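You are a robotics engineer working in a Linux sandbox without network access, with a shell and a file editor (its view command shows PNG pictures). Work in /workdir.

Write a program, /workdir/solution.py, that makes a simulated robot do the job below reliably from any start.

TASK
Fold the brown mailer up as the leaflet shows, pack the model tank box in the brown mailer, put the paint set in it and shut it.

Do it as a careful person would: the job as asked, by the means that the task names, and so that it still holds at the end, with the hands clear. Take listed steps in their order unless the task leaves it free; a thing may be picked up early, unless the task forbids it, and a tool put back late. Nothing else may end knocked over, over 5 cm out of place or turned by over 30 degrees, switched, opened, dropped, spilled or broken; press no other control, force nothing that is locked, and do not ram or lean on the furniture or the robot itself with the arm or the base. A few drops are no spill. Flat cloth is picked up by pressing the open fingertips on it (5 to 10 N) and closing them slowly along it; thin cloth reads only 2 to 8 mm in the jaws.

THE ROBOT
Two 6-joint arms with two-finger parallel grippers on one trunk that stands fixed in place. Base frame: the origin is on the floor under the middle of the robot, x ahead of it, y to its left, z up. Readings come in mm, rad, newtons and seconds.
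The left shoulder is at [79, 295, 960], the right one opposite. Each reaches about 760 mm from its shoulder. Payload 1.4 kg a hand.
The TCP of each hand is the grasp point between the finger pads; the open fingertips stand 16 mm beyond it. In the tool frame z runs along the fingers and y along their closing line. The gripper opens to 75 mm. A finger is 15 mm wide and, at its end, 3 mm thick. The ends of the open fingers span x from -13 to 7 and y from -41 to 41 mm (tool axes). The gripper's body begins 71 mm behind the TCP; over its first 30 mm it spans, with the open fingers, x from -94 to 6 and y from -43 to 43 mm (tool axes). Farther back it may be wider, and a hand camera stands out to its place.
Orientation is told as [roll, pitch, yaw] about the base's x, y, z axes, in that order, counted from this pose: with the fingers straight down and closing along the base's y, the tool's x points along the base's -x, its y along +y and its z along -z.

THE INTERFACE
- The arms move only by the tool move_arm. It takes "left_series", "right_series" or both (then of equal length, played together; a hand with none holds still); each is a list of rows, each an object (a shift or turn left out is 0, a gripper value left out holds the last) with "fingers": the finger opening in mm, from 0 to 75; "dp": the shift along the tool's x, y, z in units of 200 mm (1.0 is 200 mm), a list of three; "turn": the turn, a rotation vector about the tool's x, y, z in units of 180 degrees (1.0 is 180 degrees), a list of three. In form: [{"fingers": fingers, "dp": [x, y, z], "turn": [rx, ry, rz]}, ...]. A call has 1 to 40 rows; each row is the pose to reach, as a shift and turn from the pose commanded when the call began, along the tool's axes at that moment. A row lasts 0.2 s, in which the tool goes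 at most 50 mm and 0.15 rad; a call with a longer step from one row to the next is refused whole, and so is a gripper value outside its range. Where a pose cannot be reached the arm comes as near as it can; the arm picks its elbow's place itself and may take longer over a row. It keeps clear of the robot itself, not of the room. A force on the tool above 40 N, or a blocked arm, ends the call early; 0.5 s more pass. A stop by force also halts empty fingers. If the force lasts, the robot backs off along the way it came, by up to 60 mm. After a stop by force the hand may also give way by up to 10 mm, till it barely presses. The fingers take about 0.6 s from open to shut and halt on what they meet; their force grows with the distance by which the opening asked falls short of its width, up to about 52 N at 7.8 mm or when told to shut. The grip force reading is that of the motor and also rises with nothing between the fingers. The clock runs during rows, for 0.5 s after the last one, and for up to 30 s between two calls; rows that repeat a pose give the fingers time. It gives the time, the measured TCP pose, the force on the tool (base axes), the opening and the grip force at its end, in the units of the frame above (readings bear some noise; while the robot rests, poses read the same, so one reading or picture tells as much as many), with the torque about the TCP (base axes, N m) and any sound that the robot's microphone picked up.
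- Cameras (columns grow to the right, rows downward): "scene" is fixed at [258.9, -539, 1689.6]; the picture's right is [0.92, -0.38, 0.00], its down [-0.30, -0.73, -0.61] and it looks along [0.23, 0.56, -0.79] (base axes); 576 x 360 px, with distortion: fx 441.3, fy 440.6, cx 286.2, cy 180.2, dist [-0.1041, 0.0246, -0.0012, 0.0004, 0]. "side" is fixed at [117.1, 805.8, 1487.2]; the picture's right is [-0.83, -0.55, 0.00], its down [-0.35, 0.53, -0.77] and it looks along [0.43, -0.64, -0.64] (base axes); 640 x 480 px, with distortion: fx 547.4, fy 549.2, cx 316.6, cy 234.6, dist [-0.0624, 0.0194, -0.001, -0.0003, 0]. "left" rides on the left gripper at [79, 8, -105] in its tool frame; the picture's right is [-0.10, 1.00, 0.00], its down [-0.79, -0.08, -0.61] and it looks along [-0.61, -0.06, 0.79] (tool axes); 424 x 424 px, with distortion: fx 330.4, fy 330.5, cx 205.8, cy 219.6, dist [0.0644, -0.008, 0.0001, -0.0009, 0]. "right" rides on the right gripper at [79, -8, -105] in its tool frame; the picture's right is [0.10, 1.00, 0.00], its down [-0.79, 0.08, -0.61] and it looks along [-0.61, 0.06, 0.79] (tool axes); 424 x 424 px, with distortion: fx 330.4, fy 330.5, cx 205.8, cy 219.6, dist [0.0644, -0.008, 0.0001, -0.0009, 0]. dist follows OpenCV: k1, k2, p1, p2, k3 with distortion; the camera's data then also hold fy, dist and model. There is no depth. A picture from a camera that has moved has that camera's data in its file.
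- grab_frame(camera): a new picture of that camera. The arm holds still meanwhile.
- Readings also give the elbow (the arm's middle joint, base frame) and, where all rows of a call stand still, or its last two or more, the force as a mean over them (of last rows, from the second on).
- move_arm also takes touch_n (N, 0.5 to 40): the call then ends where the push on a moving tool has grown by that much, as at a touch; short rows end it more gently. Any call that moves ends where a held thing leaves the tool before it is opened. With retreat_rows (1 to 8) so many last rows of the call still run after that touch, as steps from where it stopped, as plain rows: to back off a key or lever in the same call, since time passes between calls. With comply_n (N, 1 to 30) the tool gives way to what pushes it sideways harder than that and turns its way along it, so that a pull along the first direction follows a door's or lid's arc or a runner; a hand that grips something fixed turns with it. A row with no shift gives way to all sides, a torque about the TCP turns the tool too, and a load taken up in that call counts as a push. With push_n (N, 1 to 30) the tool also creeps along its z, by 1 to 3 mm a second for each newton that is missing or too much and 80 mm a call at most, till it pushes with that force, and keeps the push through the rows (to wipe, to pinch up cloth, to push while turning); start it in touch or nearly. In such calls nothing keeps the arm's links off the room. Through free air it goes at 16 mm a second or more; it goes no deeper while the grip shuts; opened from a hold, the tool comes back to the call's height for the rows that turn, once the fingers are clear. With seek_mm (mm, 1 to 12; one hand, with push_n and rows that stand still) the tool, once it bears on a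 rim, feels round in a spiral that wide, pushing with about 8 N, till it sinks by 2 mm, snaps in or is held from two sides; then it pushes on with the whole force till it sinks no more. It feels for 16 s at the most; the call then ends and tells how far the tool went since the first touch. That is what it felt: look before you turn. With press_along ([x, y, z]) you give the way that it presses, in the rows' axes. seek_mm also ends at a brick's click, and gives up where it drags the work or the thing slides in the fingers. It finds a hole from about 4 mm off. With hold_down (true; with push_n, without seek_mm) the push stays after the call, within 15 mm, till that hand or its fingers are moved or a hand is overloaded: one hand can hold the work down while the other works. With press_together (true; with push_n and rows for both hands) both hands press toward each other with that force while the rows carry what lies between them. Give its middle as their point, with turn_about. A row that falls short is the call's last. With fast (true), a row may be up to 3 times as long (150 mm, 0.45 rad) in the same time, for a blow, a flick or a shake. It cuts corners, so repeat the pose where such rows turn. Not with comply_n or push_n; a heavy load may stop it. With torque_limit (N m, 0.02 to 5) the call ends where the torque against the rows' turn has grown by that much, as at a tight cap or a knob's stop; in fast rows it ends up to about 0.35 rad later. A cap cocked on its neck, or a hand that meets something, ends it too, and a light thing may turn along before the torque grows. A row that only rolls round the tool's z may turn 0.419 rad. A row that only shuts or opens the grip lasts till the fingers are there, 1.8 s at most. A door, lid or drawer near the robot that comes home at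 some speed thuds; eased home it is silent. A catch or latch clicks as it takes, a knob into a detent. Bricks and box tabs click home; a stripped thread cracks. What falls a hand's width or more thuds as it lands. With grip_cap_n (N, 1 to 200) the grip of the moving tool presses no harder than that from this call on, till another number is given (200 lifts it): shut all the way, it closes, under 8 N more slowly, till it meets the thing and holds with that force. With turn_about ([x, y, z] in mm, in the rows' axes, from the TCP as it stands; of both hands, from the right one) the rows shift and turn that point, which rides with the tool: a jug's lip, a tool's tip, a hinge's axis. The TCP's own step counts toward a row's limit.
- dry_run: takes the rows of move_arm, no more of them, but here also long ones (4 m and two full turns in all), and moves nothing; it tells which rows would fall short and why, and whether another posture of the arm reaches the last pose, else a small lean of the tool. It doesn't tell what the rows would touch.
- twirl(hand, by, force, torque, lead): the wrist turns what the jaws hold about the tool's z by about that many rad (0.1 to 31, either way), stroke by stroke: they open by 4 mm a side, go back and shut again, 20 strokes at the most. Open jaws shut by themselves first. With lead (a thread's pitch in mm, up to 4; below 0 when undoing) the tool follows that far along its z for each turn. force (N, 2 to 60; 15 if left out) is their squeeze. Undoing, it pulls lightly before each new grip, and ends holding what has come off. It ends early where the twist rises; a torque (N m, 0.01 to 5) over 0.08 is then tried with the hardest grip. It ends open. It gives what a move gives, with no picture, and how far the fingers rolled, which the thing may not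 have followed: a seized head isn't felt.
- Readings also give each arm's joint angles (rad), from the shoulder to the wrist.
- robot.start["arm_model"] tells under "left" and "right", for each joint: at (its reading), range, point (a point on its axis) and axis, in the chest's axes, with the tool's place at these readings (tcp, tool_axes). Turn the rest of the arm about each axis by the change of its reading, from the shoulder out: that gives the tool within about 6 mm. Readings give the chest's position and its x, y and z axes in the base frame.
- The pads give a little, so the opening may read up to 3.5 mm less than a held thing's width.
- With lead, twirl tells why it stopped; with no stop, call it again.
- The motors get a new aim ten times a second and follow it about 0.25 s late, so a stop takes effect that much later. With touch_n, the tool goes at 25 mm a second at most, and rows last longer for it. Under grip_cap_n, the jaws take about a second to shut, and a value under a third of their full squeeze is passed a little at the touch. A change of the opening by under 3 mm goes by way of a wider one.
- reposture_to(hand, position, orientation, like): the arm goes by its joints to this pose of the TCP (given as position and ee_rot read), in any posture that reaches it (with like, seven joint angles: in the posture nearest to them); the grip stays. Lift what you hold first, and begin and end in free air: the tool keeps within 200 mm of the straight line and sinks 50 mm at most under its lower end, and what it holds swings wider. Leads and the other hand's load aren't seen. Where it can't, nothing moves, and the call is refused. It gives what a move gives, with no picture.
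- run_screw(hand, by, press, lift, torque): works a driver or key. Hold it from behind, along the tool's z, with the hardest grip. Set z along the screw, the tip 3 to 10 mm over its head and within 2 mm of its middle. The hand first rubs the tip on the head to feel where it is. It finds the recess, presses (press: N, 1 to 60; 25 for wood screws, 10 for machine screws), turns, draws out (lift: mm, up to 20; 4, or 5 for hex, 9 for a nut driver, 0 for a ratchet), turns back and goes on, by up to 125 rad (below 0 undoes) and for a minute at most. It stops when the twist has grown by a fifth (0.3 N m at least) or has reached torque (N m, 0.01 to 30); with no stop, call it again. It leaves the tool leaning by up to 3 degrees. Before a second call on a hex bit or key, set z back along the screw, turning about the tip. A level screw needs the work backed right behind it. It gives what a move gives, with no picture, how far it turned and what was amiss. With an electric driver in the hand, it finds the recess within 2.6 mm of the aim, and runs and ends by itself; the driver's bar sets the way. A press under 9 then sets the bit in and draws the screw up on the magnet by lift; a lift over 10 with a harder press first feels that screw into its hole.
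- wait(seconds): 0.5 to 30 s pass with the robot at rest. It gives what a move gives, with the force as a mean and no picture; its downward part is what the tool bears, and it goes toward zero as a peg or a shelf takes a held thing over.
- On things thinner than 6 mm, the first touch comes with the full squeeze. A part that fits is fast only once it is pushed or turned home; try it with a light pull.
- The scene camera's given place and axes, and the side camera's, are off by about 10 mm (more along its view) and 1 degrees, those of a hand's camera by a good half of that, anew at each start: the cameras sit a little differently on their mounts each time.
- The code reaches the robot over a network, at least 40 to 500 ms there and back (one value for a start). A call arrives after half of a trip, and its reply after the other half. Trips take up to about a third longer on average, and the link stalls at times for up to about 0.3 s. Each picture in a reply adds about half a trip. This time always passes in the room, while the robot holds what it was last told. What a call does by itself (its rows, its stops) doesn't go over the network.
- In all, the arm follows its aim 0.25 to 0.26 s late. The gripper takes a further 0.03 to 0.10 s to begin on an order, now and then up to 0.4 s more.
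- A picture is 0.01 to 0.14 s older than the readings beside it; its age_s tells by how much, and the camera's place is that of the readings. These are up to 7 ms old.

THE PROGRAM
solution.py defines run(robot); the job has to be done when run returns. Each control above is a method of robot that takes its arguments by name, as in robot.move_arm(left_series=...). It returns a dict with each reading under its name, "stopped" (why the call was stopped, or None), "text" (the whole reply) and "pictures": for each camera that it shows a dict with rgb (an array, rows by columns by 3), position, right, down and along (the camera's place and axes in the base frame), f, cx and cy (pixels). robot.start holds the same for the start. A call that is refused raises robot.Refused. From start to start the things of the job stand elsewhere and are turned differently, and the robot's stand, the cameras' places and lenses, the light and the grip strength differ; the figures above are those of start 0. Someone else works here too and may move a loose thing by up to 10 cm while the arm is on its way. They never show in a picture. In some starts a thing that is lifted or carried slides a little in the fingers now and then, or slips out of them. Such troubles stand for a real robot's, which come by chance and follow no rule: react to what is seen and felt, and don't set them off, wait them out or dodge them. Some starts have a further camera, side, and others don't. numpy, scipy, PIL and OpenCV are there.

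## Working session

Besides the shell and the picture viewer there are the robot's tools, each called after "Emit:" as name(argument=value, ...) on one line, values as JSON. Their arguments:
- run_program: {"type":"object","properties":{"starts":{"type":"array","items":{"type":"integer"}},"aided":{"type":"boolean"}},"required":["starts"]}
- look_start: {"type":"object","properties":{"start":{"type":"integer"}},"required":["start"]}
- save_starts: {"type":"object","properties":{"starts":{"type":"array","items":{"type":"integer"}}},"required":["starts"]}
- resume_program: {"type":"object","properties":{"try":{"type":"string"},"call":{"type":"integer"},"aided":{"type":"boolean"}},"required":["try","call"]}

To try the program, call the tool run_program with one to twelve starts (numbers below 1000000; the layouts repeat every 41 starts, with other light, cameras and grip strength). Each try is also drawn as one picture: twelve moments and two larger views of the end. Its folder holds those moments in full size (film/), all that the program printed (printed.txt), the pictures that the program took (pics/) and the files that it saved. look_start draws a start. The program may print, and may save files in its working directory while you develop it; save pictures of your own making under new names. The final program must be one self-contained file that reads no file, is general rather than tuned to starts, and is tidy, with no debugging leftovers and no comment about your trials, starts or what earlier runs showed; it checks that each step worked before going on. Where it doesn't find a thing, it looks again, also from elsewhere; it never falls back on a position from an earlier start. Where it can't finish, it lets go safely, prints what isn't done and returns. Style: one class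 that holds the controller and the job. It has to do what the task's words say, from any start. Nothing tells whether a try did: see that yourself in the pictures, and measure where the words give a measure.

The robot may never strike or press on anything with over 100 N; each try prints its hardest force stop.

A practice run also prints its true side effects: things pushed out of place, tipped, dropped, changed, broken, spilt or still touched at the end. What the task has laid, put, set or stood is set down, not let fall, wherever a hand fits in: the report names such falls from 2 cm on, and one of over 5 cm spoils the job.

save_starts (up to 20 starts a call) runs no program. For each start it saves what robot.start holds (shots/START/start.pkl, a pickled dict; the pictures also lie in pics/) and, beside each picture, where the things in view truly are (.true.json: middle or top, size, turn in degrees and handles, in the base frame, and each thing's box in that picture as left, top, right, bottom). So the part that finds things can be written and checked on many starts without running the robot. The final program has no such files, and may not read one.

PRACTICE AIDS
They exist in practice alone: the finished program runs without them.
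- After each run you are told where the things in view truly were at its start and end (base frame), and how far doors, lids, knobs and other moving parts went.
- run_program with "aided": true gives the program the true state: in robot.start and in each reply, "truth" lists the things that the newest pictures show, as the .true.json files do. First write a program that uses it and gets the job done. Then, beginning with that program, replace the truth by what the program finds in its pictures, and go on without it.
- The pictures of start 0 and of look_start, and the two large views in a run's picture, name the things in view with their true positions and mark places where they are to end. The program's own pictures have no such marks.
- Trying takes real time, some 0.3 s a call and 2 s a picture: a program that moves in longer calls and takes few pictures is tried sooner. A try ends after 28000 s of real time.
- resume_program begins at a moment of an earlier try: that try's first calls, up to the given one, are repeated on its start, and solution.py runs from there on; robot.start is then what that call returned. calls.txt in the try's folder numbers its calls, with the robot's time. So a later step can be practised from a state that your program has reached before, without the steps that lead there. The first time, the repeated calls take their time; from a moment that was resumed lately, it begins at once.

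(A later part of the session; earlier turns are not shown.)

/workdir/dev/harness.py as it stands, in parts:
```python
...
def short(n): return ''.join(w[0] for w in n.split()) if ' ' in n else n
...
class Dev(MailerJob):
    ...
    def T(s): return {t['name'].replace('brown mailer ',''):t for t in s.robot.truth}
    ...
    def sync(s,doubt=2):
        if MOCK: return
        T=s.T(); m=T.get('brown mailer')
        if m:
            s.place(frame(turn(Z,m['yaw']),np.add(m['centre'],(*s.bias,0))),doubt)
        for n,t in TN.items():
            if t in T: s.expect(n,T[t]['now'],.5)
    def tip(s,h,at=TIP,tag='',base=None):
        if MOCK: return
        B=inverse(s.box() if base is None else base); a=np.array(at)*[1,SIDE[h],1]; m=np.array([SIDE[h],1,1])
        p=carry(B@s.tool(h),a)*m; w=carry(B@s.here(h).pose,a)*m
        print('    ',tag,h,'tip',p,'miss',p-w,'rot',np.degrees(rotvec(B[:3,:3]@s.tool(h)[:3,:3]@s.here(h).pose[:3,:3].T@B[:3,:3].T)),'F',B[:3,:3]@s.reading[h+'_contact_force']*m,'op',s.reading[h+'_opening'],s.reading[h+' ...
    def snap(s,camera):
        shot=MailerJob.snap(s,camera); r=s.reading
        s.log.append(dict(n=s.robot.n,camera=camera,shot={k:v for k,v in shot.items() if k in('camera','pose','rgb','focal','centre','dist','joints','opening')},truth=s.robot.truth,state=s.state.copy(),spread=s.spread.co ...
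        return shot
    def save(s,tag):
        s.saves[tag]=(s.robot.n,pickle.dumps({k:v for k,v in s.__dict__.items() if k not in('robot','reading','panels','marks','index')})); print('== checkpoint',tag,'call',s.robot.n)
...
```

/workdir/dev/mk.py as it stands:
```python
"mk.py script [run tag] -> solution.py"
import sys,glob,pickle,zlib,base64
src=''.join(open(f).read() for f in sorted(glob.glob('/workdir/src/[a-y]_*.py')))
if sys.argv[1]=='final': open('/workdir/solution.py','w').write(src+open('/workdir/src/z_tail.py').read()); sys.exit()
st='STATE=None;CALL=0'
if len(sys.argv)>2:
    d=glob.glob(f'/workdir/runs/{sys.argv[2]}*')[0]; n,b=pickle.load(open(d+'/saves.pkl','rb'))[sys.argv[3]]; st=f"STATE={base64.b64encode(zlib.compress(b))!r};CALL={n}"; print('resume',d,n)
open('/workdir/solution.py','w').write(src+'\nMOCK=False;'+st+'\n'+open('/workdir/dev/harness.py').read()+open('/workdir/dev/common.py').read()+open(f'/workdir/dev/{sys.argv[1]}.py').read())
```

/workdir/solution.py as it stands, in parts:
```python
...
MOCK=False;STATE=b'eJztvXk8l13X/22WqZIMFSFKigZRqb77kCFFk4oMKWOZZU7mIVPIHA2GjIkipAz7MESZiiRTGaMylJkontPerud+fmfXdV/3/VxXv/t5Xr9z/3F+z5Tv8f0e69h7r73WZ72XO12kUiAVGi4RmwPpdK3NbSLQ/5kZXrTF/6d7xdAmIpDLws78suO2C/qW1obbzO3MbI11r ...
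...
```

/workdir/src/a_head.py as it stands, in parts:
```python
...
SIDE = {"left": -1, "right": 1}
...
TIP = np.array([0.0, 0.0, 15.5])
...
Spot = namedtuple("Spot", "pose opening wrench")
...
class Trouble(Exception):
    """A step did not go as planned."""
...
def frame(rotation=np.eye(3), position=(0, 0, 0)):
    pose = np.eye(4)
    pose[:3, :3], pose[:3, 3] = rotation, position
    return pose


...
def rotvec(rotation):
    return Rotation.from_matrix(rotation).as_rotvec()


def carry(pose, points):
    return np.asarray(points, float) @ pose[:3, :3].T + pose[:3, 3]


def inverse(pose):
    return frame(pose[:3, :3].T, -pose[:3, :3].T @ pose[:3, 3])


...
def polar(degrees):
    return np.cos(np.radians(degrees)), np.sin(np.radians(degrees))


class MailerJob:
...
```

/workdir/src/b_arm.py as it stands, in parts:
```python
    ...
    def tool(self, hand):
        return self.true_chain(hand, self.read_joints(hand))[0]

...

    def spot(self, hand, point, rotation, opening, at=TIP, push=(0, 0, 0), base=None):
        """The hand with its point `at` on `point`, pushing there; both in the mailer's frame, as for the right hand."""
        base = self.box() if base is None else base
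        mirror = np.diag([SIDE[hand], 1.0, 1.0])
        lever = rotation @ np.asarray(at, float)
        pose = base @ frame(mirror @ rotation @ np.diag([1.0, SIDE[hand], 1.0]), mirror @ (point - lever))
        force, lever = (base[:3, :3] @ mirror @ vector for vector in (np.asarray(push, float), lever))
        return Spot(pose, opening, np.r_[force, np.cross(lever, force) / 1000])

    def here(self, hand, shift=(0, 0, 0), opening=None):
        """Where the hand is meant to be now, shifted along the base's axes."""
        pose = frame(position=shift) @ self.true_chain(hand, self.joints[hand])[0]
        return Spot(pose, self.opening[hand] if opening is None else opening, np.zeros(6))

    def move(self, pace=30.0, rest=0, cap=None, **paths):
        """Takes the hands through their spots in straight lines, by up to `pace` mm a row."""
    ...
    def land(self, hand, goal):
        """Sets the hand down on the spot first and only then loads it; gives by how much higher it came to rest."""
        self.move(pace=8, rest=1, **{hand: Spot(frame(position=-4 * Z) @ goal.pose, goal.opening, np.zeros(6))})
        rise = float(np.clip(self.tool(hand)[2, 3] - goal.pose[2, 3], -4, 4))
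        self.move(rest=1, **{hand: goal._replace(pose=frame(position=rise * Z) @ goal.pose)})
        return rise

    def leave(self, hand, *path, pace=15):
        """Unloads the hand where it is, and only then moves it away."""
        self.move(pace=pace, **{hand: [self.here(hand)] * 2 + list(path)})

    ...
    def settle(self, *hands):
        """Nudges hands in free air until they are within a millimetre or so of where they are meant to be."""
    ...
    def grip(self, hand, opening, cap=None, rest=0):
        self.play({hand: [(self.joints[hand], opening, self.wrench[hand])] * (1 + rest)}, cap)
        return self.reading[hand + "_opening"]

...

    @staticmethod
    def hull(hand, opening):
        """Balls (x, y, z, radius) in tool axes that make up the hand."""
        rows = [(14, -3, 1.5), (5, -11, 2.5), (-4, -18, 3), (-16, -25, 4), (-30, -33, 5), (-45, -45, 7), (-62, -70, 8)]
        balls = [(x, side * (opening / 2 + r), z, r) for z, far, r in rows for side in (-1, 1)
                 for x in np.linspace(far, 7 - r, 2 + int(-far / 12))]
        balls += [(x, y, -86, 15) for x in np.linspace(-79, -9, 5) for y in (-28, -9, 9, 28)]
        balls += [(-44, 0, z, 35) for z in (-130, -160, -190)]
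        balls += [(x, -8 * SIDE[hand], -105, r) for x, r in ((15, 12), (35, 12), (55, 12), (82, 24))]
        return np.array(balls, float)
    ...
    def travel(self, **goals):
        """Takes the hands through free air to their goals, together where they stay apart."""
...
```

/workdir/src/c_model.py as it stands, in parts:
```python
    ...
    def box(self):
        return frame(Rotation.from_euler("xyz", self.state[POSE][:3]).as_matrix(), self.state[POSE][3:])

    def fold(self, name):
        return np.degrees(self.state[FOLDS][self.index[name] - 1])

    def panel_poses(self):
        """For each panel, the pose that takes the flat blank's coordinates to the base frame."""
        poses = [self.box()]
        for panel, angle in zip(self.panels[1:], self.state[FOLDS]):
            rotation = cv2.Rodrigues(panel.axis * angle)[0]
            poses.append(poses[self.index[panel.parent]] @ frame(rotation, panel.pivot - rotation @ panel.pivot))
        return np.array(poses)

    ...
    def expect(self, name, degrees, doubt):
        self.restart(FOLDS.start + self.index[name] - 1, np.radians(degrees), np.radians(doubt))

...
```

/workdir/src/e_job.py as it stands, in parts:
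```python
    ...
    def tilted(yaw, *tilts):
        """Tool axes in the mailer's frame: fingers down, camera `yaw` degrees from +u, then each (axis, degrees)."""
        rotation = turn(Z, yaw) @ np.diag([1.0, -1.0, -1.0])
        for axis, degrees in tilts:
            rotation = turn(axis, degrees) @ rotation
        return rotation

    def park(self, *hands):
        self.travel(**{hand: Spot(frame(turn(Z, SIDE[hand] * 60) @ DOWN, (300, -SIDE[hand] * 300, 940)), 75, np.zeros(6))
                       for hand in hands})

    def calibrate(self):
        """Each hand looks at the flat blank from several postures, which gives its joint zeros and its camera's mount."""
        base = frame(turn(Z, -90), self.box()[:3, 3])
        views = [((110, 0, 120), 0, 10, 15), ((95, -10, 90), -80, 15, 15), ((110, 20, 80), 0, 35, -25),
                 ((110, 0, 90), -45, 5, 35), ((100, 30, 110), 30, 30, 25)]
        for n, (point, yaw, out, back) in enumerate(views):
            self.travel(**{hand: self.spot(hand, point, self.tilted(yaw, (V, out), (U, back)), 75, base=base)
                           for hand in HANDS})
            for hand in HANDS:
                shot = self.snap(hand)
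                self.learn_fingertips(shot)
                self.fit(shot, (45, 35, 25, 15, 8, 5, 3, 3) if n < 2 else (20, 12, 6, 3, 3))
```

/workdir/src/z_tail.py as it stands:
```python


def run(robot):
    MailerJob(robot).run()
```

```bash
cd /workdir; python - <<'E'
import re
s=open('src/b_arm.py').read()
a=s.index('    def spot(self'); b=s.index('    def here(self')
s=s[:a]+'''    @staticmethod
    def spot(base, point, rotation, opening, at=TIP, push=(0, 0, 0)):
        """The hand with its point `at` on `point`, pushing there; given in the frame `base`, which may be a mirrored one."""
        axes, lever = base[:3, :3], rotation @ np.asarray(at, float)
        pose = frame(axes @ rotation @ np.diag([1.0, np.sign(np.linalg.det(axes)), 1.0]), carry(base, point - lever))
        force = axes @ np.asarray(push, float)
        return Spot(pose, opening, np.r_[force, np.cross(axes @ lever, force) / 1000])

'''+s[b:]
open('src/b_arm.py','w').write(s)
s=open('src/c_model.py').read()
s=s.replace('''    def fold(self, name):''','''    def side(self, hand, pose=None):
        """The mailer's frame with u towards that hand."""
        return (self.box() if pose is None else pose) @ np.diag([SIDE[hand], 1.0, 1.0, 1.0])

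    def crease(self, name, towards):
        """A frame on the panel's crease that rides with its parent: u along it, the way of `towards`; v across it."""
        panel = self.panels[self.index[name]]
        pose = self.panel_poses()[self.index[panel.parent]]
        along = panel.axis * np.sign(pose[:3, :3] @ panel.axis @ towards)
        return pose @ frame(np.array([along, np.cross(Z, panel.axis), Z]).T, panel.pivot * (1, 1, 0))

    def fold(self, name):''')
open('src/c_model.py','w').write(s)
s=open('src/e_job.py').read()
s=s.replace("self.spot(hand, point, self.tilted(yaw, (V, out), (U, back)), 75, base=base)","self.spot(self.side(hand, base), point, self.tilted(yaw, (V, out), (U, back)), 75)")
open('src/e_job.py','w').write(s)
s=open('dev/harness.py').read()
a=s.index('    def tip('); b=s.index('    def snap(')
s=s[:a]+'''    def tip(s,h,at=TIP,tag='',base=None):
        if MOCK: return
        B=inverse(s.side(h) if base is None else base); a=np.array(at)*[1,np.sign(np.linalg.det(B[:3,:3])),1]
        p=carry(B@s.tool(h),a); w=carry(B@s.here(h).pose,a)
        print('    ',tag,h,'tip',p,'miss',p-w,'rot',np.degrees(rotvec(B[:3,:3]@s.tool(h)[:3,:3]@s.here(h).pose[:3,:3].T@B[:3,:3].T)),'F',B[:3,:3]@s.reading[h+'_contact_force'],'op',s.reading[h+'_opening'],s.reading[h+'_grip_force'])
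'''+s[b:]
open('dev/harness.py','w').write(s)
E
cp dev/common.py dev/common_old.py
cat > dev/common.py <<'E'
def inner(g): return (5,g/2,15.3)
def outer(g): return (5,-g/2,15.3)
def flap(a,r,th,off=0):
    "off>0: towards the outside (underside)"
    c,s=polar(th); return np.array([a,r*c+off*s,1.5+r*s-off*c])
def rot(pitch,roll): return MailerJob.tilted(0,(V,pitch),(U,roll))
def pinch(d,h,C,a,length,pitch,rolls,cap=10,F=12,r0=-2,back=8.5):
    p=np.array([a,-back,3.]); at=inner(75); g0=length+back
    d.travel(**{h:d.spot(C,p+[0,0,20],rot(pitch,r0),75,at)}); d.settle(h)
    p[2]+=d.land(h,d.spot(C,p,rot(pitch,r0),75,at,push=(0,0,-F))); d.tip(h,at,f'press {p[2]:.1f}',C)
    g=d.grip(h,g0-14,cap=cap); d.tip(h,at,'shut',C)
    if MOCK: g=g0-2
    for r in rolls:
        d.move(**{h:d.spot(C,p,rot(pitch,r),g0-14,inner(g),push=(0,0,-F))}); d.st(f"roll{r} op {d.reading[h+'_opening']} N {d.reading[h+'_grip_force']}",h)
        if d.reading[h+'_opening']<g0-12 and not MOCK: break
    d.grip(h,75); d.leave(h,d.here(h,(0,0,30)))
def hold(d,h,u,v,pitch=25,lean=0,g=50,F=12,yaw=0):
    B=d.side(h); R=d.tilted(yaw,(V,pitch),(U,lean)); at=(5,0,15.3)
    d.travel(**{h:d.spot(B,(u,v,25),R,g,at)}); d.land(h,d.spot(B,(u,v,3),R,g,at,push=(0,0,-F))); d.tip(h,at,'hold')
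def unhold(d,h): d.leave(h,d.here(h,(0,0,30)))
def fork(d,h,C,a,length,a0,pitch,angle,depth=20,g=40):
    R=rot(pitch,angle-90); c,s=polar(angle); e=flap(a,length,a0,1.5)
    d0=min(depth,(e[2]-3)/s); P=lambda th,dd:flap(a,length,th,1.5)-dd*np.array([0,c,s])
    d.travel(**{h:d.spot(C,P(a0,d0)+[0,d0*c+10,20],R,g,outer(g))})
    d.move(pace=10,**{h:d.spot(C,P(a0,d0)+[0,d0*c+10,0],R,g,outer(g))}); d.settle(h); d.tip(h,outer(g),'before',C)
    d.move(pace=6,**{h:d.spot(C,P(a0,d0),R,g,outer(g))}); d.tip(h,outer(g),'under',C); d.st('under',h)
    gs=lambda th:3+d0*np.tan(np.radians(min(60,angle-th)))
    d.move(pace=8,cap=15,rest=2,**{h:[d.spot(C,P(a0,d0),R,gs(a0),outer(gs(a0)))]+[d.spot(C,P(th,d0),R,0,outer(gs(th))) for th in np.linspace(a0,angle,4)]}); d.tip(h,outer(3),'forked',C); d.st('forked',h)
    d.grip(h,0,cap=200); d.tip(h,outer(3),'firm',C)
def setf(d,**f):
    for k,v in f.items():
        for n in d.index:
            if short(n)==k: d.expect(n,v,3)
def follow(d,h,name,steps,push=(0,0,0),**kw):
    "the hand stays fixed on the panel while the folds change"
    rel=inverse(d.panel_poses()[d.index[name]])@d.here(h).pose; path=[]
    for f in steps:
        setf(d,**f); path.append(Spot(d.panel_poses()[d.index[name]]@rel,d.opening[h],np.r_[push,0,0,0]))
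    d.move(**{h:path},**kw)
X,Y=U,V
E
cat > dev/s4.py <<'E'
def script(d):
    A,B='right','left'; d.sync(); d.park(A,B)
    C=d.crease('right wing',-X)
    pinch(d,A,C,-12,53,40,(20,40)); d.st('pinched',A); d.sync()
    if MOCK: setf(d,rw=15)
    d.save('w1')
    C=d.crease('right wing',-X)
    fork(d,A,C,-12,53,d.fold('right wing'),20,45); d.st('f','side'); d.sync(); setf(d,rw=45)
    hold(d,B,40,-10)
    d.save('w2')
    follow(d,A,'right wing',[dict(back=b,lid=0) for b in (10,20,30,40)],pace=15); d.st('up','side'); d.tip(A)
    for b,l in ((42,-10),(48,-20),(58,-32),(70,-45),(90,-60),(105,-70),(120,-80)):
        follow(d,A,'right wing',[dict(back=b,lid=l)],pace=10); d.st(f'{b} {l}','side'); d.tip(A)
    follow(d,A,'right wing',[dict(back=105,lid=-65),dict(back=90,lid=-50)],pace=10); d.grip(A,30); d.st('free','side')
E
python dev/mk.py s4 022 cal && python dev/mock.py
```

```text
resume /workdir/runs/022_start6 28
script:732 r n8 J5:19    fing  
script:732 l n8 J5:22    fing  
pinch:699 r n11 J5:26    fing  
land:204 r n4 J2:67   bodytable16 fing lid:-1 | BODY ro:13
land:206 r n3 J2:67   bodytable16 fing lid:-1 | BODY ro:13
pinch:701 r n1 J2:67   bodytable16 fing rw:-1,lid:1 | BODY ro:13
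pinch:704 r n4 J6:59   bodytable19 fing lid:-3,rw:-2 
pinch:704 r n3 J6:41    fing lid:-3,rw:2 
pinch:706 r n1 J6:41    fing lid:-2 
leave:211 r n5 J6:41    fing lid:-2 
== checkpoint w1 call 28
fork:714 r n21 J6:41    fing  
fork:715 r n2 J6:44    fing  
fork:716 r n4 J6:44    fing rw:-0 
fork:718 r n8 J6:45    fing rw:-4 
fork:719 r n1 J6:45    fing  
hold:709 l n9 J5:28    fing  
land:204 l n5 J4:67    fing base:-1 
land:206 l n3 J4:67    fing base:-1 
== checkpoint w2 call 28
follow:729 r n8 J5:43    fing rw:-2 
follow:729 r n2 J6:47    fing rw:-3 
follow:729 r n1 J6:47    fing rw:-2 
follow:729 r n1 J6:47    fing rw:-2 
follow:729 r n2 J6:47    fing rw:-4 
follow:729 r n3 J6:47    fing rw:-3 
follow:729 r n3 J4:41    fing rw:-4 
follow:729 r n3 J4:33    fing rw:-4 
follow:729 r n4 J4:34    fing rw:-4 
script:744 r n1 J4:40    fing  
```

Emit:
resume_program(try="022_start6", call=28, aided=true)

```text
start 6: the program ran to its end; ended at 92 s after 42 calls; force stops 0; side effects: mailer is still touched; picture: runs/032_start6/film.png
truly, at the start (base frame, mm): brown mailer middle [359.0, -21.0, 751.0], turned -83.0 degrees; model tank box middle [369.0, 354.0, 760.0], turned -59.0 degrees; brown mailer inside top [363.0, -20.0, 753.0], turned -83.0 degrees; paint set middle [631.0, -86.0, 758.0], turned -169.0 degrees; brown mailer left wall top middle [342.0, 131.0, 751.0], turned to -0.0 degrees (shut 90.0, open 0.0); brown mailer right front ear middle [292.0, -137.0, 751.0], turned to -0.0 degrees (shut 90.0, open 0.0); brown mailer left inner wall middle [338.0, 164.0, 751.0], turned to -0.0 degrees (shut 90.0, open 0.0); brown mailer left outer wall middle [346.0, 97.0, 751.0], turned to 0.0 degrees (shut 90.0, open 0.0); brown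 mailer right outer wall middle [373.0, -139.0, 751.0], turned to 0.0 degrees (shut 90.0, open 0.0); brown mailer left front ear middle [267.0, 77.0, 751.0], turned to -0.0 degrees (shut 90.0, open 0.0); brown mailer front wall middle [278.0, -30.0, 751.0], turned to 0.0 degrees (shut 90.0, open 0.0); brown mailer right wall top middle [377.0, -173.0, 751.0], turned to -0.0 degrees (shut 90.0, open 0.0); brown mailer right inner wall middle [381.0, -206.0, 751.0], turned to -0.0 degrees (shut 90.0, open 0.0); brown mailer left back ear middle [427.0, 95.0, 751.0], turned to 0.0 degrees (shut 90.0, open 0.0); brown mailer right back ear middle [452.0, -119.0, 751.0], turned to 0.0 degrees (shut 90.0, open 0.0); brown mailer back wall middle [441.0, -12.0, 751.0], turned to -0.0 degrees (shut 90.0, open 0.0)
truly, at the end (base frame, mm): brown mailer middle [385.0, -12.0, 751.0], turned -85.0 degrees; model tank box middle [369.0, 354.0, 760.0], turned -59.0 degrees; brown mailer inside top [389.0, -12.0, 753.0], turned -85.0 degrees; paint set middle [650.0, -90.0, 758.0], turned -170.0 degrees; brown mailer left outer wall middle [373.0, 106.0, 752.0], turned to 0.1 degrees (shut 90.0, open 0.0); brown mailer front wall middle [303.0, -20.0, 752.0], turned to 0.1 degrees (shut 90.0, open 0.0); brown mailer left front ear middle [294.0, 87.0, 752.0], turned to 0.1 degrees (shut 90.0, open 0.0); brown mailer back wall middle [466.0, -5.0, 751.0], turned to 0.0 degrees (shut 90.0, open 0.0); brown mailer left back ear middle [455.0, 102.0, 752.0], turned to 0.0 degrees (shut 90.0, open 0.0); brown mailer left wall top middle [370.0, 140.0, 752.0], turned to 0.0 degrees (shut 90.0, open 0.0); brown mailer right back ear middle [475.0, -112.0, 752.0], turned to 0.2 degrees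 (shut 90.0, open 0.0); brown mailer left inner wall middle [367.0, 173.0, 752.0], turned to 0.0 degrees (shut 90.0, open 0.0); brown mailer right outer wall middle [396.0, -131.0, 752.0], turned to 0.1 degrees (shut 90.0, open 0.0); brown mailer right wall top middle [399.0, -165.0, 752.0], turned to -0.0 degrees (shut 90.0, open 0.0); brown mailer right inner wall middle [402.0, -197.0, 752.0], turned to -0.0 degrees (shut 90.0, open 0.0); brown mailer right lid wing middle [556.0, -96.0, 754.0], turned to 5.9 degrees (shut 90.0, open 0.0)
truly, parts that move: brown mailer left wall top turns from 90 (shut) to 0 (open) degrees: -0 at the start, -0 to -0 on the way, 0 at the end; brown mailer right front ear turns from 90 (shut) to 0 (open) degrees: -0 at the start, -0 to 0.1 on the way, 0.1 at the end; brown mailer left inner wall turns from 90 (shut) to 0 (open) degrees: -0 at the start, -0 to -0 on the way, 0 at the end; brown mailer left outer wall turns from 90 (shut) to 0 (open) degrees: 0 at the start, 0 to 0.2 on the way, 0.1 at the end; brown mailer right outer wall turns from 90 (shut) to 0 (open) degrees: 0 at the start, 0 to 0.1 on the way, 0.1 at the end; brown mailer left front ear turns from 90 (shut) to 0 (open) degrees: -0 at the start, -0 to 0.1 on the way, 0.1 at the end; brown mailer front wall turns from 90 (shut) to 0 (open) degrees: 0 at the start, 0 to 0.1 on the way, 0.1 at the end; brown mailer right wall top turns from 90 (shut) to 0 (open) degrees: -0 at the start, -0 to -0 on the way, -0 at the end
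ight tip [-8.5 -6.7 -0.2] miss [ 3.5  1.8 -3.3] rot [ 0.8 -0.6 -0.2] F [-0.2  0.  12.7] op 74.8 0.0
     shut right tip [-7.8 -9.8 -0.7] miss [ 4.2 -1.3 -3.8] rot [ 0.3 -0.6  0.1] F [ 0.3 -0.3 12.5] op 54.2 6.2
[35 t55] roll20 op 48.6 N 3.7 ([385.0, -14.0, 752.0], -85.0, 0) rw=24.3
[38 t58] pinched ([385.0, -14.0, 752.0], -85.0, 0) rw=6.3
== checkpoint w1 call 38
     before right tip [-11.6  63.9   1.8] miss [ 0.3  1.  -1.2] rot [ 0.3 -0.2  0. ] F [ 3.4 -1.1  1.4] op 40.1 0.1
     under right tip [-12.6  58.4   2.1] miss [-0.6  8.4 -0.9] rot [ 0.  -0.3 -0.8] F [-1.1  3.9  2.3] op 40.1 0.0
[44 t66] under ([385.0, -14.0, 752.0], -85.0, 0) rw=6.3
     forked right tip [-9.1 34.4 31. ] miss [ 2.9 -1.3 -4.1] rot [-0.2 -0.5  0.2] F [-2.2  0.8 -1.3] op 0.0 37.4
[46 t71] forked ([385.0, -12.0, 752.0], -85.0, 0) rw=5.9
     firm right tip [-9.1 34.4 31. ] miss [ 2.9 -1.3 -4.1] rot [-0.2 -0.5  0.2] F [-2.3  0.  -1.7] op 0.0 37.0
[48 t72] f ([385.0, -12.0, 752.0], -85.0, 0) rw=5.9
     hold left tip [ 42.  -12.5   3.2] miss [ 1.9 -2.4 -1.6] rot [-0.4 -0.2 -0. ] F [0.1 1.2 9.2] op 49.8 0.1
== checkpoint w2 call 51
[53 t80] up ([385.0, -12.0, 751.0], -85.0, 0) rw=5.9
      right tip [116.2 123.3 108.1] miss [ 1.2 -1.2 -1.1] rot [-0.2 -0.  -0.2] F [0.5 2.6 0.3] op 0.0 37.2
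[55 t81] 42 -10 ([385.0, -12.0, 751.0], -85.0, 0) rw=5.9
      right tip [116.  133.1 107.6] miss [1.  0.7 1.2] rot [-0.   0.1 -0. ] F [-0.3 -2.1  0.9] op 0.0 37.1
[57 t82] 48 -20 ([385.0, -12.0, 751.0], -85.0, 0) rw=5.9
      right tip [115.9 131.5 106.6] miss [ 1.  -0.7 -1.7] rot [-0.1  0.1 -0.1] F [-0.7 -0.2 -2.5] op 0.0 37.5
[59 t83] 58 -32 ([385.0, -12.0, 751.0], -85.0, 0) rw=5.9
      right tip [115.1 126.3 115.4] miss [0.1 0.4 2.2] rot [ 0.4  0.1 -0. ] F [-0.1  0.7 -2.4] op 0.0 37.4
[61 t85] 70 -45 ([385.0, -12.0, 751.0], -85.0, 0) rw=5.9
      right tip [115.  114.1 118. ] miss [ 0.1 -1.4 -0.1] rot [-0.1  0.1  0. ] F [ 0.9  2.9 -2. ] op 0.0 36.9
[63 t86] 90 -60 ([385.0, -12.0, 751.0], -85.0, 0) rw=5.9
      right tip [114.8  88.7 125.1] miss [-0.1 -0.6 -0.2] rot [-0.4  0.1  0.1] F [-0.4  2.9 -1. ] op 0.0 37.2
[65 t88] 105 -70 ([385.0, -12.0, 751.0], -85.0, 0) 
      right tip [115.2  68.  125.8] miss [ 0.3  0.1 -0.5] rot [-0.3 -0.1  0.1] F [ 1.1  2.  -1.7] op 0.0 37.0
[67 t89] 120 -80 ([385.0, -12.0, 751.0], -85.0, 0) 
      right tip [114.5  47.1 122.7] miss [-0.4 -0.2 -0.1] rot [-0.2 -0.2  0.3] F [-0.4  1.7 -1.5] op 0.0 36.9
[70 t92] free ([385.0, -12.0, 751.0], -85.0, 0) rw=5.9
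real s 115
```

```bash
cd /workdir; python - <<'E'
s=open('dev/common.py').read()
a=s.index('def pinch('); b=s.index('def hold(')
s=s[:a]+'''def pinch(d,h,C,a,length,pitch,rolls,cap=10,F=12,r0=-2,back=9):
    g0=length+back; g=min(75,g0+7); p=np.array([a,-back,3.]); at=inner(g)
    d.travel(**{h:d.spot(C,p+[0,0,20],rot(pitch,r0),g,at)}); d.settle(h)
    p[2]+=d.land(h,d.spot(C,p,rot(pitch,r0),g,at,push=(0,0,-F))); d.tip(h,at,f'press {p[2]:.1f}',C)
    g=d.grip(h,g0-20,cap=cap); d.tip(h,inner(g),'shut',C)
    if MOCK: g=g0-2
    for r in rolls:
        d.move(**{h:d.spot(C,p,rot(pitch,r),g0-20,inner(g),push=(0,0,-F))}); d.st(f"roll{r} op {d.reading[h+'_opening']} N {d.reading[h+'_grip_force']}",h); d.tip(h,inner(d.reading[h+'_opening']),'',C)
        if d.reading[h+'_opening']<g0-18 and not MOCK: break
    d.grip(h,75); d.leave(h,d.here(h,(0,0,30)))
'''+s[b:]
s=s.replace("d0=min(depth,(e[2]-3)/s)","d0=min(depth,(e[2]-6)/s)")
s=s.replace("d.grip(h,0,cap=200); d.tip(h,outer(3),'firm',C)","g=d.grip(h,0,cap=200); d.tip(h,outer(3),'firm',C)\n    if g<0.5: raise Trouble('empty')")
open('dev/common.py','w').write(s)
E
sed -i 's/(20,40)); d.st/(25,42)); d.st/' dev/s4.py; python dev/mk.py s4 022 cal && python dev/mock.py | grep -E "TROUB|room|ARM|J.:[0-9] "
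```

```text
resume /workdir/runs/022_start6 28
```

Emit:
resume_program(try="022_start6", call=28, aided=true)

```text
start 6: the program ran to its end; ended at 74 s after 19 calls; force stops 0; side effects: none; picture: runs/033_start6/film.png
truly, at the start (base frame, mm): brown mailer middle [359.0, -21.0, 751.0], turned -83.0 degrees; model tank box middle [369.0, 354.0, 760.0], turned -59.0 degrees; brown mailer inside top [363.0, -20.0, 753.0], turned -83.0 degrees; paint set middle [631.0, -86.0, 758.0], turned -169.0 degrees; brown mailer left wall top middle [342.0, 131.0, 751.0], turned to -0.0 degrees (shut 90.0, open 0.0); brown mailer right front ear middle [292.0, -137.0, 751.0], turned to -0.0 degrees (shut 90.0, open 0.0); brown mailer left inner wall middle [338.0, 164.0, 751.0], turned to -0.0 degrees (shut 90.0, open 0.0); brown mailer left outer wall middle [346.0, 97.0, 751.0], turned to 0.0 degrees (shut 90.0, open 0.0); brown mailer right outer wall middle [373.0, -139.0, 751.0], turned to 0.0 degrees (shut 90.0, open 0.0); brown mailer left front ear middle [267.0, 77.0, 751.0], turned to -0.0 degrees (shut 90.0, open 0.0); brown mailer front wall middle [278.0, -30.0, 751.0], turned to 0.0 degrees (shut 90.0, open 0.0); brown mailer right wall top middle [377.0, -173.0, 751.0], turned to -0.0 degrees (shut 90.0, open 0.0); brown mailer right inner wall middle [381.0, -206.0, 751.0], turned to -0.0 degrees (shut 90.0, open 0.0); brown mailer left back ear middle [427.0, 95.0, 751.0], turned to 0.0 degrees (shut 90.0, open 0.0); brown mailer right back ear middle [452.0, -119.0, 751.0], turned to 0.0 degrees (shut 90.0, open 0.0); brown mailer back wall middle [441.0, -12.0, 751.0], turned to -0.0 degrees (shut 90.0, open 0.0)
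truly, at the end (base frame, mm): brown mailer middle [385.0, -10.0, 752.0], turned -84.0 degrees; model tank box middle [369.0, 354.0, 760.0], turned -59.0 degrees; brown mailer inside top [389.0, -10.0, 753.0], turned -84.0 degrees; paint set middle [649.0, -89.0, 758.0], turned -170.0 degrees; brown mailer right lid wing middle [557.0, -91.0, 753.0], turned to 4.6 degrees (shut 90.0, open 0.0); brown mailer right back ear middle [476.0, -108.0, 752.0], turned to 0.2 degrees (shut 90.0, open 0.0); brown mailer lid middle [546.0, 7.0, 752.0], turned to 0.0 degrees (shut 90.0, open 0.0); brown mailer tuck flap middle [622.0, 16.0, 752.0], turned to 0.3 degrees (shut 90.0, open 0.0); brown mailer back wall middle [466.0, -1.0, 752.0], turned to -0.0 degrees (shut 90.0, open 0.0); brown mailer right outer wall middle [398.0, -129.0, 752.0], turned to 0.0 degrees (shut 90.0, open 0.0); brown mailer right wall top middle [401.0, -162.0, 752.0], turned to -0.0 degrees (shut 90.0, open 0.0); brown mailer right inner wall middle [405.0, -195.0, 752.0], turned to -0.0 degrees (shut 90.0, open 0.0); brown mailer left inner wall middle [364.0, 174.0, 752.0], turned to 0.0 degrees (shut 90.0, open 0.0); brown mailer left lid wing middle [535.0, 106.0, 752.0], turned to 0.0 degrees (shut 90.0, open 0.0); brown mailer right front ear middle [316.0, -126.0, 752.0], turned to 0.0 degrees (shut 90.0, open 0.0); brown mailer left wall top middle [368.0, 141.0, 752.0], turned to 0.0 degrees (shut 90.0, open 0.0)
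truly, parts that move: brown mailer left wall top turns from 90 (shut) to 0 (open) degrees: -0 at the start, -0 to -0 on the way, 0 at the end; brown mailer right front ear turns from 90 (shut) to 0 (open) degrees: -0 at the start, -0 to -0 on the way, 0 at the end; brown mailer left inner wall turns from 90 (shut) to 0 (open) degrees: -0 at the start, -0 to -0 on the way, 0 at the end; brown mailer left outer wall turns from 90 (shut) to 0 (open) degrees: 0 at the start, 0 to 0.2 on the way, 0.2 at the end; brown mailer right outer wall turns from 90 (shut) to 0 (open) degrees: 0 at the start, 0 to 0.1 on the way, 0 at the end; brown mailer left front ear turns from 90 (shut) to 0 (open) degrees: -0 at the start, -0 to 0.1 on the way, 0.1 at the end; brown mailer front wall turns from 90 (shut) to 0 (open) degrees: 0 at the start, 0 to 0.1 on the way, 0.1 at the end; brown mailer right wall top turns from 90 (shut) to 0 (open) degrees: -0 at the start, -0 to -0 on the way, -0 at the end
     press 3.2 right tip [-10.3  -6.9  -0.6] miss [ 1.6  2.1 -3.8] rot [ 0.6 -0.3 -0.2] F [ 0.   0.2 11. ] op 69.2 0.5
     shut right tip [-10.  -3.   0.] miss [ 2.  -0.9 -3. ] rot [ 0.3  0.  -0.2] F [-1.4 -1.2 10.8] op 55.1 6.9
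[35 t55] roll25 op 43.0 N 0.0 ([385.0, -12.0, 752.0], -85.0, 0) rw=4.7
      right tip [-9.6 -0.3  0.5] miss [ 2.4  3.2 -5.2] rot [ 1.3  0.1 -0.5] F [ 2.2  0.8 12.5] op 43.0 0.0
[38 t58] pinched ([385.0, -10.0, 752.0], -84.0, 0) rw=4.6
== checkpoint w1 call 38
     before right tip [-13.3  63.7   4.1] miss [-1.3  0.7 -1.9] rot [-0.   0.1 -0. ] F [ 4.7 -0.8  1.1] op 40.6 0.0
     under right tip [-11.1  57.8   1.9] miss [ 0.9  3.1 -4.1] rot [-0.2 -0.3 -0.3] F [-5.9  1.6  0. ] op 40.6 0.2
[44 t68] under ([385.0, -10.0, 752.0], -84.0, 0) rw=4.6
     forked right tip [-10.2  40.4  37.1] miss [ 1.8  0.1 -2.6] rot [-0.3 -0.2 -0. ] F [-3.   0.  -1.9] op 0.2 0.1
[46 t73] forked ([385.0, -10.0, 752.0], -84.0, 0) rw=4.6
     firm right tip [-10.2  40.4  37.1] miss [ 1.8  0.1 -2.6] rot [-0.3 -0.2 -0. ] F [-3.  -0.5 -0.7] op 0.2 0.1
TROUBLE empty
  File "solution.py", line 739, in script
    fork(d,A,C,-12,53,d.fold('right wing'),20,45); d.st('f','side'); d.sync(); setf(d,rw=45)
    ~~~~^^^^^^^^^^^^^^^^^^^^^^^^^^^^^^^^^^^^^^^^^
  File "solution.py", line 720, in fork
    if g<0.5: raise Trouble('empty')
              ^^^^^^^^^^^^^^^^^^^^^^

[47 t74] at trouble ([385.0, -10.0, 752.0], -84.0, 0) rw=4.6
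real s 57
```

```bash
cd /workdir; python - <<'E'
s=open('dev/common.py').read()
a=s.index('def pinch('); b=s.index('def hold(')
s=s[:a]+'''def pinch(d,h,C,a,length,pitch,roll,cap=10,F=12,r0=-3,back=13,tag=''):
    g0=length+back; g=min(75,g0+7); p=np.array([a,-back,3.]); at=inner(g)
    d.travel(**{h:d.spot(C,p+[0,0,20],rot(pitch,r0),g,at)}); d.settle(h)
    p[2]+=d.land(h,d.spot(C,p,rot(pitch,r0),g,at,push=(0,0,-F))); d.tip(h,at,f'press {p[2]:.1f}',C)
    d.move(cap=cap,**{h:d.spot(C,p,rot(pitch,r0),g0-15,inner(g0-2),push=(0,0,-F))})
    g=d.grip(h,g0-15); d.tip(h,inner(g),'shut',C)
    if MOCK: g=g0-2
    d.move(**{h:d.spot(C,p,rot(pitch,roll),g0-15,inner(g),push=(0,0,-F))}); d.tip(h,inner(d.reading[h+'_opening']),'rolled',C); d.st('rolled',h)
    d.grip(h,75); d.leave(h,d.here(h,(0,0,30))); d.st('pinched '+tag,h)
'''+s[b:]
open('dev/common.py','w').write(s)
E
cat > dev/s5.py <<'E'
def script(d):
    A,B='right','left'; d.sync(); d.park(A,B)
    for k in range(2):
        pinch(d,A,d.crease('right wing',-X),-12,53,40,40); d.sync()
    pinch(d,A,d.crease('right inner',-X),-25,60,25,36,back=8); d.sync(); d.park(A)
    pinch(d,B,d.crease('left wing',-X),-12,53,40,40,cap=14); d.sync()
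    pinch(d,B,d.crease('left inner',-X),-25,60,25,36,back=8,cap=14); d.sync(); d.park(B)
    d.save('w1')
E
python dev/mk.py s5 022 cal && python dev/mock.py | grep -E "TROUB|room|ARM|J.:[0-9] "
```

```text
resume /workdir/runs/022_start6 28
```

Emit:
resume_program(try="022_start6", call=28, aided=true)

```text
start 6: the program ran to its end; ended at 123 s after 61 calls; force stops 0; side effects: none; picture: runs/034_start6/film.png
truly, at the start (base frame, mm): brown mailer middle [359.0, -21.0, 751.0], turned -83.0 degrees; model tank box middle [369.0, 354.0, 760.0], turned -59.0 degrees; brown mailer inside top [363.0, -20.0, 753.0], turned -83.0 degrees; paint set middle [631.0, -86.0, 758.0], turned -169.0 degrees; brown mailer left wall top middle [342.0, 131.0, 751.0], turned to -0.0 degrees (shut 90.0, open 0.0); brown mailer right front ear middle [292.0, -137.0, 751.0], turned to -0.0 degrees (shut 90.0, open 0.0); brown mailer left inner wall middle [338.0, 164.0, 751.0], turned to -0.0 degrees (shut 90.0, open 0.0); brown mailer left outer wall middle [346.0, 97.0, 751.0], turned to 0.0 degrees (shut 90.0, open 0.0); brown mailer right outer wall middle [373.0, -139.0, 751.0], turned to 0.0 degrees (shut 90.0, open 0.0); brown mailer left front ear middle [267.0, 77.0, 751.0], turned to -0.0 degrees (shut 90.0, open 0.0); brown mailer front wall middle [278.0, -30.0, 751.0], turned to 0.0 degrees (shut 90.0, open 0.0); brown mailer right wall top middle [377.0, -173.0, 751.0], turned to -0.0 degrees (shut 90.0, open 0.0); brown mailer right inner wall middle [381.0, -206.0, 751.0], turned to -0.0 degrees (shut 90.0, open 0.0); brown mailer left back ear middle [427.0, 95.0, 751.0], turned to 0.0 degrees (shut 90.0, open 0.0); brown mailer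 right back ear middle [452.0, -119.0, 751.0], turned to 0.0 degrees (shut 90.0, open 0.0); brown mailer back wall middle [441.0, -12.0, 751.0], turned to -0.0 degrees (shut 90.0, open 0.0)
truly, at the end (base frame, mm): brown mailer middle [388.0, -22.0, 752.0], turned -85.0 degrees; model tank box middle [369.0, 354.0, 760.0], turned -59.0 degrees; brown mailer inside top [391.0, -21.0, 753.0], turned -85.0 degrees; paint set middle [653.0, -92.0, 758.0], turned -167.0 degrees; brown mailer right inner wall middle [405.0, -206.0, 758.0], turned to 11.7 degrees (shut 90.0, open 0.0); brown mailer left inner wall middle [370.0, 163.0, 756.0], turned to 9.9 degrees (shut 90.0, open 0.0); brown mailer right front ear middle [317.0, -136.0, 752.0], turned to 0.1 degrees (shut 90.0, open 0.0); brown mailer right wall top middle [402.0, -174.0, 752.0], turned to 0.5 degrees (shut 90.0, open 0.0); brown mailer left wall top middle [373.0, 131.0, 752.0], turned to -1.0 degrees (shut 90.0, open 0.0); brown mailer right outer wall middle [399.0, -140.0, 752.0], turned to -0.0 degrees (shut 90.0, open 0.0); brown mailer left outer wall middle [376.0, 97.0, 752.0], turned to 0.1 degrees (shut 90.0, open 0.0); brown mailer left front ear middle [297.0, 78.0, 752.0], turned to 0.1 degrees (shut 90.0, open 0.0); brown mailer left back ear middle [458.0, 93.0, 752.0], turned to 0.2 degrees (shut 90.0, open 0.0); brown mailer right back ear middle [478.0, -121.0, 752.0], turned to 0.2 degrees (shut 90.0, open 0.0); mailer leaflet middle [587.0, 417.0, 883.0], turned -94.0 degrees; brown mailer front wall middle [306.0, -29.0, 752.0], turned to 0.1 degrees (shut 90.0, open 0.0)
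truly, parts that move: brown mailer left wall top turns from 90 (shut) to 0 (open) degrees: -0 at the start, -1.3 to 4.5 on the way, -1 at the end; brown mailer right front ear turns from 90 (shut) to 0 (open) degrees: -0 at the start, -0 to 0.1 on the way, 0.1 at the end; brown mailer left inner wall turns from 90 (shut) to 0 (open) degrees: -0 at the start, -0.1 to 35.4 on the way, 9.9 at the end; brown mailer left outer wall turns from 90 (shut) to 0 (open) degrees: 0 at the start, -0.2 to 0.2 on the way, 0.1 at the end; brown mailer right outer wall turns from 90 (shut) to 0 (open) degrees: 0 at the start, -0.2 to 0 on the way, -0 at the end; brown mailer left front ear turns from 90 (shut) to 0 (open) degrees: -0 at the start, -0 to 0.1 on the way, 0.1 at the end; brown mailer front wall turns from 90 (shut) to 0 (open) degrees: 0 at the start, 0 to 0.1 on the way, 0.1 at the end; brown mailer right wall top turns from 90 (shut) to 0 (open) degrees: -0 at the start, -0 to 8.4 on the way, 0.5 at the end
     press 4.7 right tip [ -8.6 -10.4  -1. ] miss [ 3.4  2.6 -5.6] rot [ 1.6 -0.1  1. ] F [-1.7 -1.8 12.1] op 74.7 0.2
     shut right tip [-9.4 -8.9 -0.6] miss [ 2.6  2.8 -5.2] rot [ 1.4 -0.5  0.1] F [ 1.9  0.8 13. ] op 61.5 7.4
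     rolled right tip [-11.8  -7.8   2.1] miss [ 0.2  1.1 -5.9] rot [ 1.2  0.7 -0.4] F [-0.  -0.5 12. ] op 51.0 0.1
[38 t54] rolled ([386.0, -13.0, 752.0], -85.0, 0) rw=5.4
[41 t57] pinched  ([386.0, -13.0, 752.0], -85.0, 0) rw=5.4
     press 4.7 right tip [-7.  -9.4  0.2] miss [ 5.   3.6 -4.4] rot [ 1.6 -0.4  0.6] F [ 3.7  0.4 12.8] op 74.8 0.0
     shut right tip [-7.5 -7.8  0.4] miss [ 4.5  3.3 -4.1] rot [ 1.3 -0.7  0.1] F [ 3.   1.6 15.1] op 60.2 8.2
     rolled right tip [-12.   -5.8   1.7] miss [-0.   3.4 -6.1] rot [ 0.9  0.5 -0.5] F [ 3.3  2.3 13. ] op 50.3 0.1
[50 t68] rolled ([387.0, -15.0, 752.0], -86.0, 0) rw=12.5
[53 t71] pinched  ([387.0, -15.0, 752.0], -86.0, 0) rw=12.5
     press 4.8 right tip [-21.   -6.3   2.2] miss [ 3.9  1.7 -2.5] rot [ 1.3 -0.3  1.3] F [-0.3 -2.3 10.9] op 74.6 0.0
     shut right tip [-21.5  -2.8   1.9] miss [ 3.5  4.1 -2.8] rot [ 1.3 -0.4  0.5] F [ 0.2  0.6 11.7] op 63.8 12.0
     rolled right tip [-22.   -3.5   3.5] miss [ 3.   2.8 -2.5] rot [ 1.  -0.3 -0. ] F [ 1.7  1.8 13.3] op 59.6 6.2
[61 t83] rolled ([387.0, -18.0, 752.0], -85.0, 0) rt=8.4 ri=33.8 rw=12.5
[64 t86] pinched  ([387.0, -18.0, 752.0], -85.0, 0) ri=11.7 rw=12.5
     press 4.5 left tip [ -8.1 -10.8  -0.1] miss [ 3.9  2.1 -4.6] rot [ 1.6 -0.   0.7] F [-0.9 -0.4 11.7] op 74.9 0.0
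     shut left tip [-7.4 -9.1 -1.3] miss [ 4.6  5.1 -5.9] rot [ 1.7 -0.5  0.4] F [ 2.9  2.7 15.3] op 66.3 10.7
     rolled left tip [-10.9  -5.4   1. ] miss [ 1.1  1.9 -8.3] rot [1.  0.1 0.1] F [ 1.9  5.6 12.6] op 51.5 0.1
[73 t100] rolled ([387.0, -17.0, 752.0], -85.0, 0) lw=10.1 ri=11.7 rw=12.5
[76 t103] pinched  ([387.0, -18.0, 752.0], -85.0, 0) lw=10.1 ri=11.7 rw=12.5
     press 5.3 left tip [-22.4  -5.1   3.2] miss [ 2.6  2.9 -2.1] rot [1.2 0.  0.9] F [ 0.2 -2.  11.5] op 74.7 0.0
     shut left tip [-22.2  -3.7   2.5] miss [ 2.8  5.5 -2.8] rot [ 1.5 -0.7  0.8] F [ 2.   1.5 15.7] op 68.5 11.1
     rolled left tip [-22.1   1.4   4.7] miss [ 2.9  4.1 -4.4] rot [ 1.3 -0.7  0.4] F [ 0.3  2.4 10.7] op 55.4 3.9
[85 t117] rolled ([387.0, -20.0, 752.0], -85.0, 0) lt=4.4 li=35.4 lw=10.1 ri=11.7
[88 t120] pinched  ([388.0, -22.0, 752.0], -85.0, 0) lt=-1.0 li=9.9 lw=10.1 ri=11.7
== checkpoint w1 call 89
real s 158
```

```bash
cd /workdir
python - <<'E'
s=open('dev/common.py').read()
s=s.replace("d.tip(h,outer(g),'under',C)","d.settle(h); d.tip(h,outer(g),'under',C)")
open('dev/common.py','w').write(s)
s=open('dev/s4.py').read()
a=s.index("; d.park(A,B)"); b=s.index("    C=d.crease('right wing',-X)\n    fork")
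s=s[:a]+"\n"+s[b:]
open('dev/s4.py','w').write(s)
E
python dev/mk.py s4 034 w1 && python dev/mock.py | grep -E "TROUB|room|ARM|J.:[0-9] "
```

```text
resume /workdir/runs/034_start6 89
```

Emit:
resume_program(try="034_start6", call=89, aided=true)

```text
start 6: the program ran to its end; ended at 141 s after 9 calls; force stops 0; side effects: none; picture: runs/035_start6/film.png
truly, at the start (base frame, mm): brown mailer middle [359.0, -21.0, 751.0], turned -83.0 degrees; model tank box middle [369.0, 354.0, 760.0], turned -59.0 degrees; brown mailer inside top [363.0, -20.0, 753.0], turned -83.0 degrees; paint set middle [631.0, -86.0, 758.0], turned -169.0 degrees; brown mailer left wall top middle [342.0, 131.0, 751.0], turned to -0.0 degrees (shut 90.0, open 0.0); brown mailer right front ear middle [292.0, -137.0, 751.0], turned to -0.0 degrees (shut 90.0, open 0.0); brown mailer left inner wall middle [338.0, 164.0, 751.0], turned to -0.0 degrees (shut 90.0, open 0.0); brown mailer left outer wall middle [346.0, 97.0, 751.0], turned to 0.0 degrees (shut 90.0, open 0.0); brown mailer right outer wall middle [373.0, -139.0, 751.0], turned to 0.0 degrees (shut 90.0, open 0.0); brown mailer left front ear middle [267.0, 77.0, 751.0], turned to -0.0 degrees (shut 90.0, open 0.0); brown mailer front wall middle [278.0, -30.0, 751.0], turned to 0.0 degrees (shut 90.0, open 0.0); brown mailer right wall top middle [377.0, -173.0, 751.0], turned to -0.0 degrees (shut 90.0, open 0.0); brown mailer right inner wall middle [381.0, -206.0, 751.0], turned to -0.0 degrees (shut 90.0, open 0.0); brown mailer left back ear middle [427.0, 95.0, 751.0], turned to 0.0 degrees (shut 90.0, open 0.0); brown mailer right back ear middle [452.0, -119.0, 751.0], turned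 to 0.0 degrees (shut 90.0, open 0.0); brown mailer back wall middle [441.0, -12.0, 751.0], turned to -0.0 degrees (shut 90.0, open 0.0)
truly, at the end (base frame, mm): brown mailer middle [385.0, -12.0, 752.0], turned -84.0 degrees; model tank box middle [369.0, 354.0, 760.0], turned -59.0 degrees; brown mailer inside top [389.0, -11.0, 753.0], turned -84.0 degrees; paint set middle [652.0, -91.0, 758.0], turned -168.0 degrees; brown mailer right lid wing middle [557.0, -93.0, 756.0], turned to 11.0 degrees (shut 90.0, open 0.0); brown mailer right back ear middle [476.0, -110.0, 752.0], turned to 0.2 degrees (shut 90.0, open 0.0); brown mailer lid middle [546.0, 5.0, 752.0], turned to -0.0 degrees (shut 90.0, open 0.0); brown mailer tuck flap middle [623.0, 13.0, 752.0], turned to 0.4 degrees (shut 90.0, open 0.0); brown mailer back wall middle [467.0, -3.0, 752.0], turned to -0.0 degrees (shut 90.0, open 0.0); brown mailer right wall top middle [401.0, -164.0, 752.0], turned to -0.8 degrees (shut 90.0, open 0.0); brown mailer right outer wall middle [397.0, -130.0, 752.0], turned to 0.1 degrees (shut 90.0, open 0.0); brown mailer right inner wall middle [404.0, -196.0, 757.0], turned to 12.1 degrees (shut 90.0, open 0.0); brown mailer left inner wall middle [366.0, 173.0, 755.0], turned to 5.1 degrees (shut 90.0, open 0.0); brown mailer left lid wing middle [536.0, 103.0, 756.0], turned to 11.3 degrees (shut 90.0, open 0.0); brown mailer left wall top middle [369.0, 140.0, 752.0], turned to 1.0 degrees (shut 90.0, open 0.0); brown mailer right front ear middle [316.0, -127.0, 752.0], turned to 0.0 degrees (shut 90.0, open 0.0)
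truly, parts that move: brown mailer left wall top turns from 90 (shut) to 0 (open) degrees: -0 at the start, -0 to 1.1 on the way, 1 at the end; brown mailer right front ear turns from 90 (shut) to 0 (open) degrees: -0 at the start, -0 to -0 on the way, 0 at the end; brown mailer left inner wall turns from 90 (shut) to 0 (open) degrees: -0 at the start, -0.4 to 5.1 on the way, 5.1 at the end; brown mailer left outer wall turns from 90 (shut) to 0 (open) degrees: 0 at the start, -0.1 to 0.2 on the way, -0 at the end; brown mailer right outer wall turns from 90 (shut) to 0 (open) degrees: 0 at the start, -0.1 to 0.1 on the way, 0.1 at the end; brown mailer left front ear turns from 90 (shut) to 0 (open) degrees: -0 at the start, -0 to 0.1 on the way, 0.1 at the end; brown mailer front wall turns from 90 (shut) to 0 (open) degrees: 0 at the start, 0 to 0.1 on the way, 0.1 at the end; brown mailer right wall top turns from 90 (shut) to 0 (open) degrees: -0 at the start, -1.3 to 3.3 on the way, -0.8 at the end
     before right tip [-11.8  62.4   5.7] miss [ 0.2  0.3 -0.3] rot [ 0.2 -0.1  0.2] F [-2.6  0.   0.3] op 42.0 0.0
     under right tip [-14.8  46.6   8.1] miss [-2.9  0.   2.1] rot [ 0.1  0.3 -0.2] F [-3.1 -0.2 -1.2] op 42.0 0.0
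[97 t137] under ([387.0, -15.0, 752.0], -85.0, 0) li=5.1 lw=11.3 rt=-0.8 ri=12.1 rw=10.9
  TXT 98 stopped in row 8 (right hand): the held thing left the tool; the commanded pose is now the measured one
TROUBLE a move was cut short: stopped in row 8 (right hand): the held thing left the tool; the commanded pose is now the measured one
  File "solution.py", line 734, in script
    fork(d,A,C,-12,53,d.fold('right wing'),20,45); d.st('f','side'); d.sync(); setf(d,rw=45)
    ~~~~^^^^^^^^^^^^^^^^^^^^^^^^^^^^^^^^^^^^^^^^^
  File "solution.py", line 717, in fork
    d.move(pace=8,cap=15,rest=2,**{h:[d.spot(C,P(a0,d0),R,gs(a0),outer(gs(a0)))]+[d.spot(C,P(th,d0),R,0,outer(gs(th))) for th in np.linspace(a0,angle,4)]}); d.tip(h,outer(3),'forked',C); d.st('forked',h)
    ~~~~~~^^^^^^^^^^^^^^^^^^^^^^^^^^^^^^^^^^^^^^^^^^^^^^^^^^^^^^^^^^^^^^^^^^^^^^^^^^^^^^^^^^^^^^^^^^^^^^^^^^^^^^^^^^^^^^^^^^^^^^^^^^^^^^^^^^^^^^^^^^^^^^^^^
  File "solution.py", line 200, in move
    self.play({hand: track + track[-1:] * rest for hand, track in tracks.items()}, cap)
    ~~~~~~~~~^^^^^^^^^^^^^^^^^^^^^^^^^^^^^^^^^^^^^^^^^^^^^^^^^^^^^^^^^^^^^^^^^^^^^^^^^^

[98 t141] at trouble ([385.0, -12.0, 752.0], -84.0, 0) lt=1.0 li=5.1 lw=11.3 rt=-0.8 ri=12.1 rw=11.0
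real s 23
```

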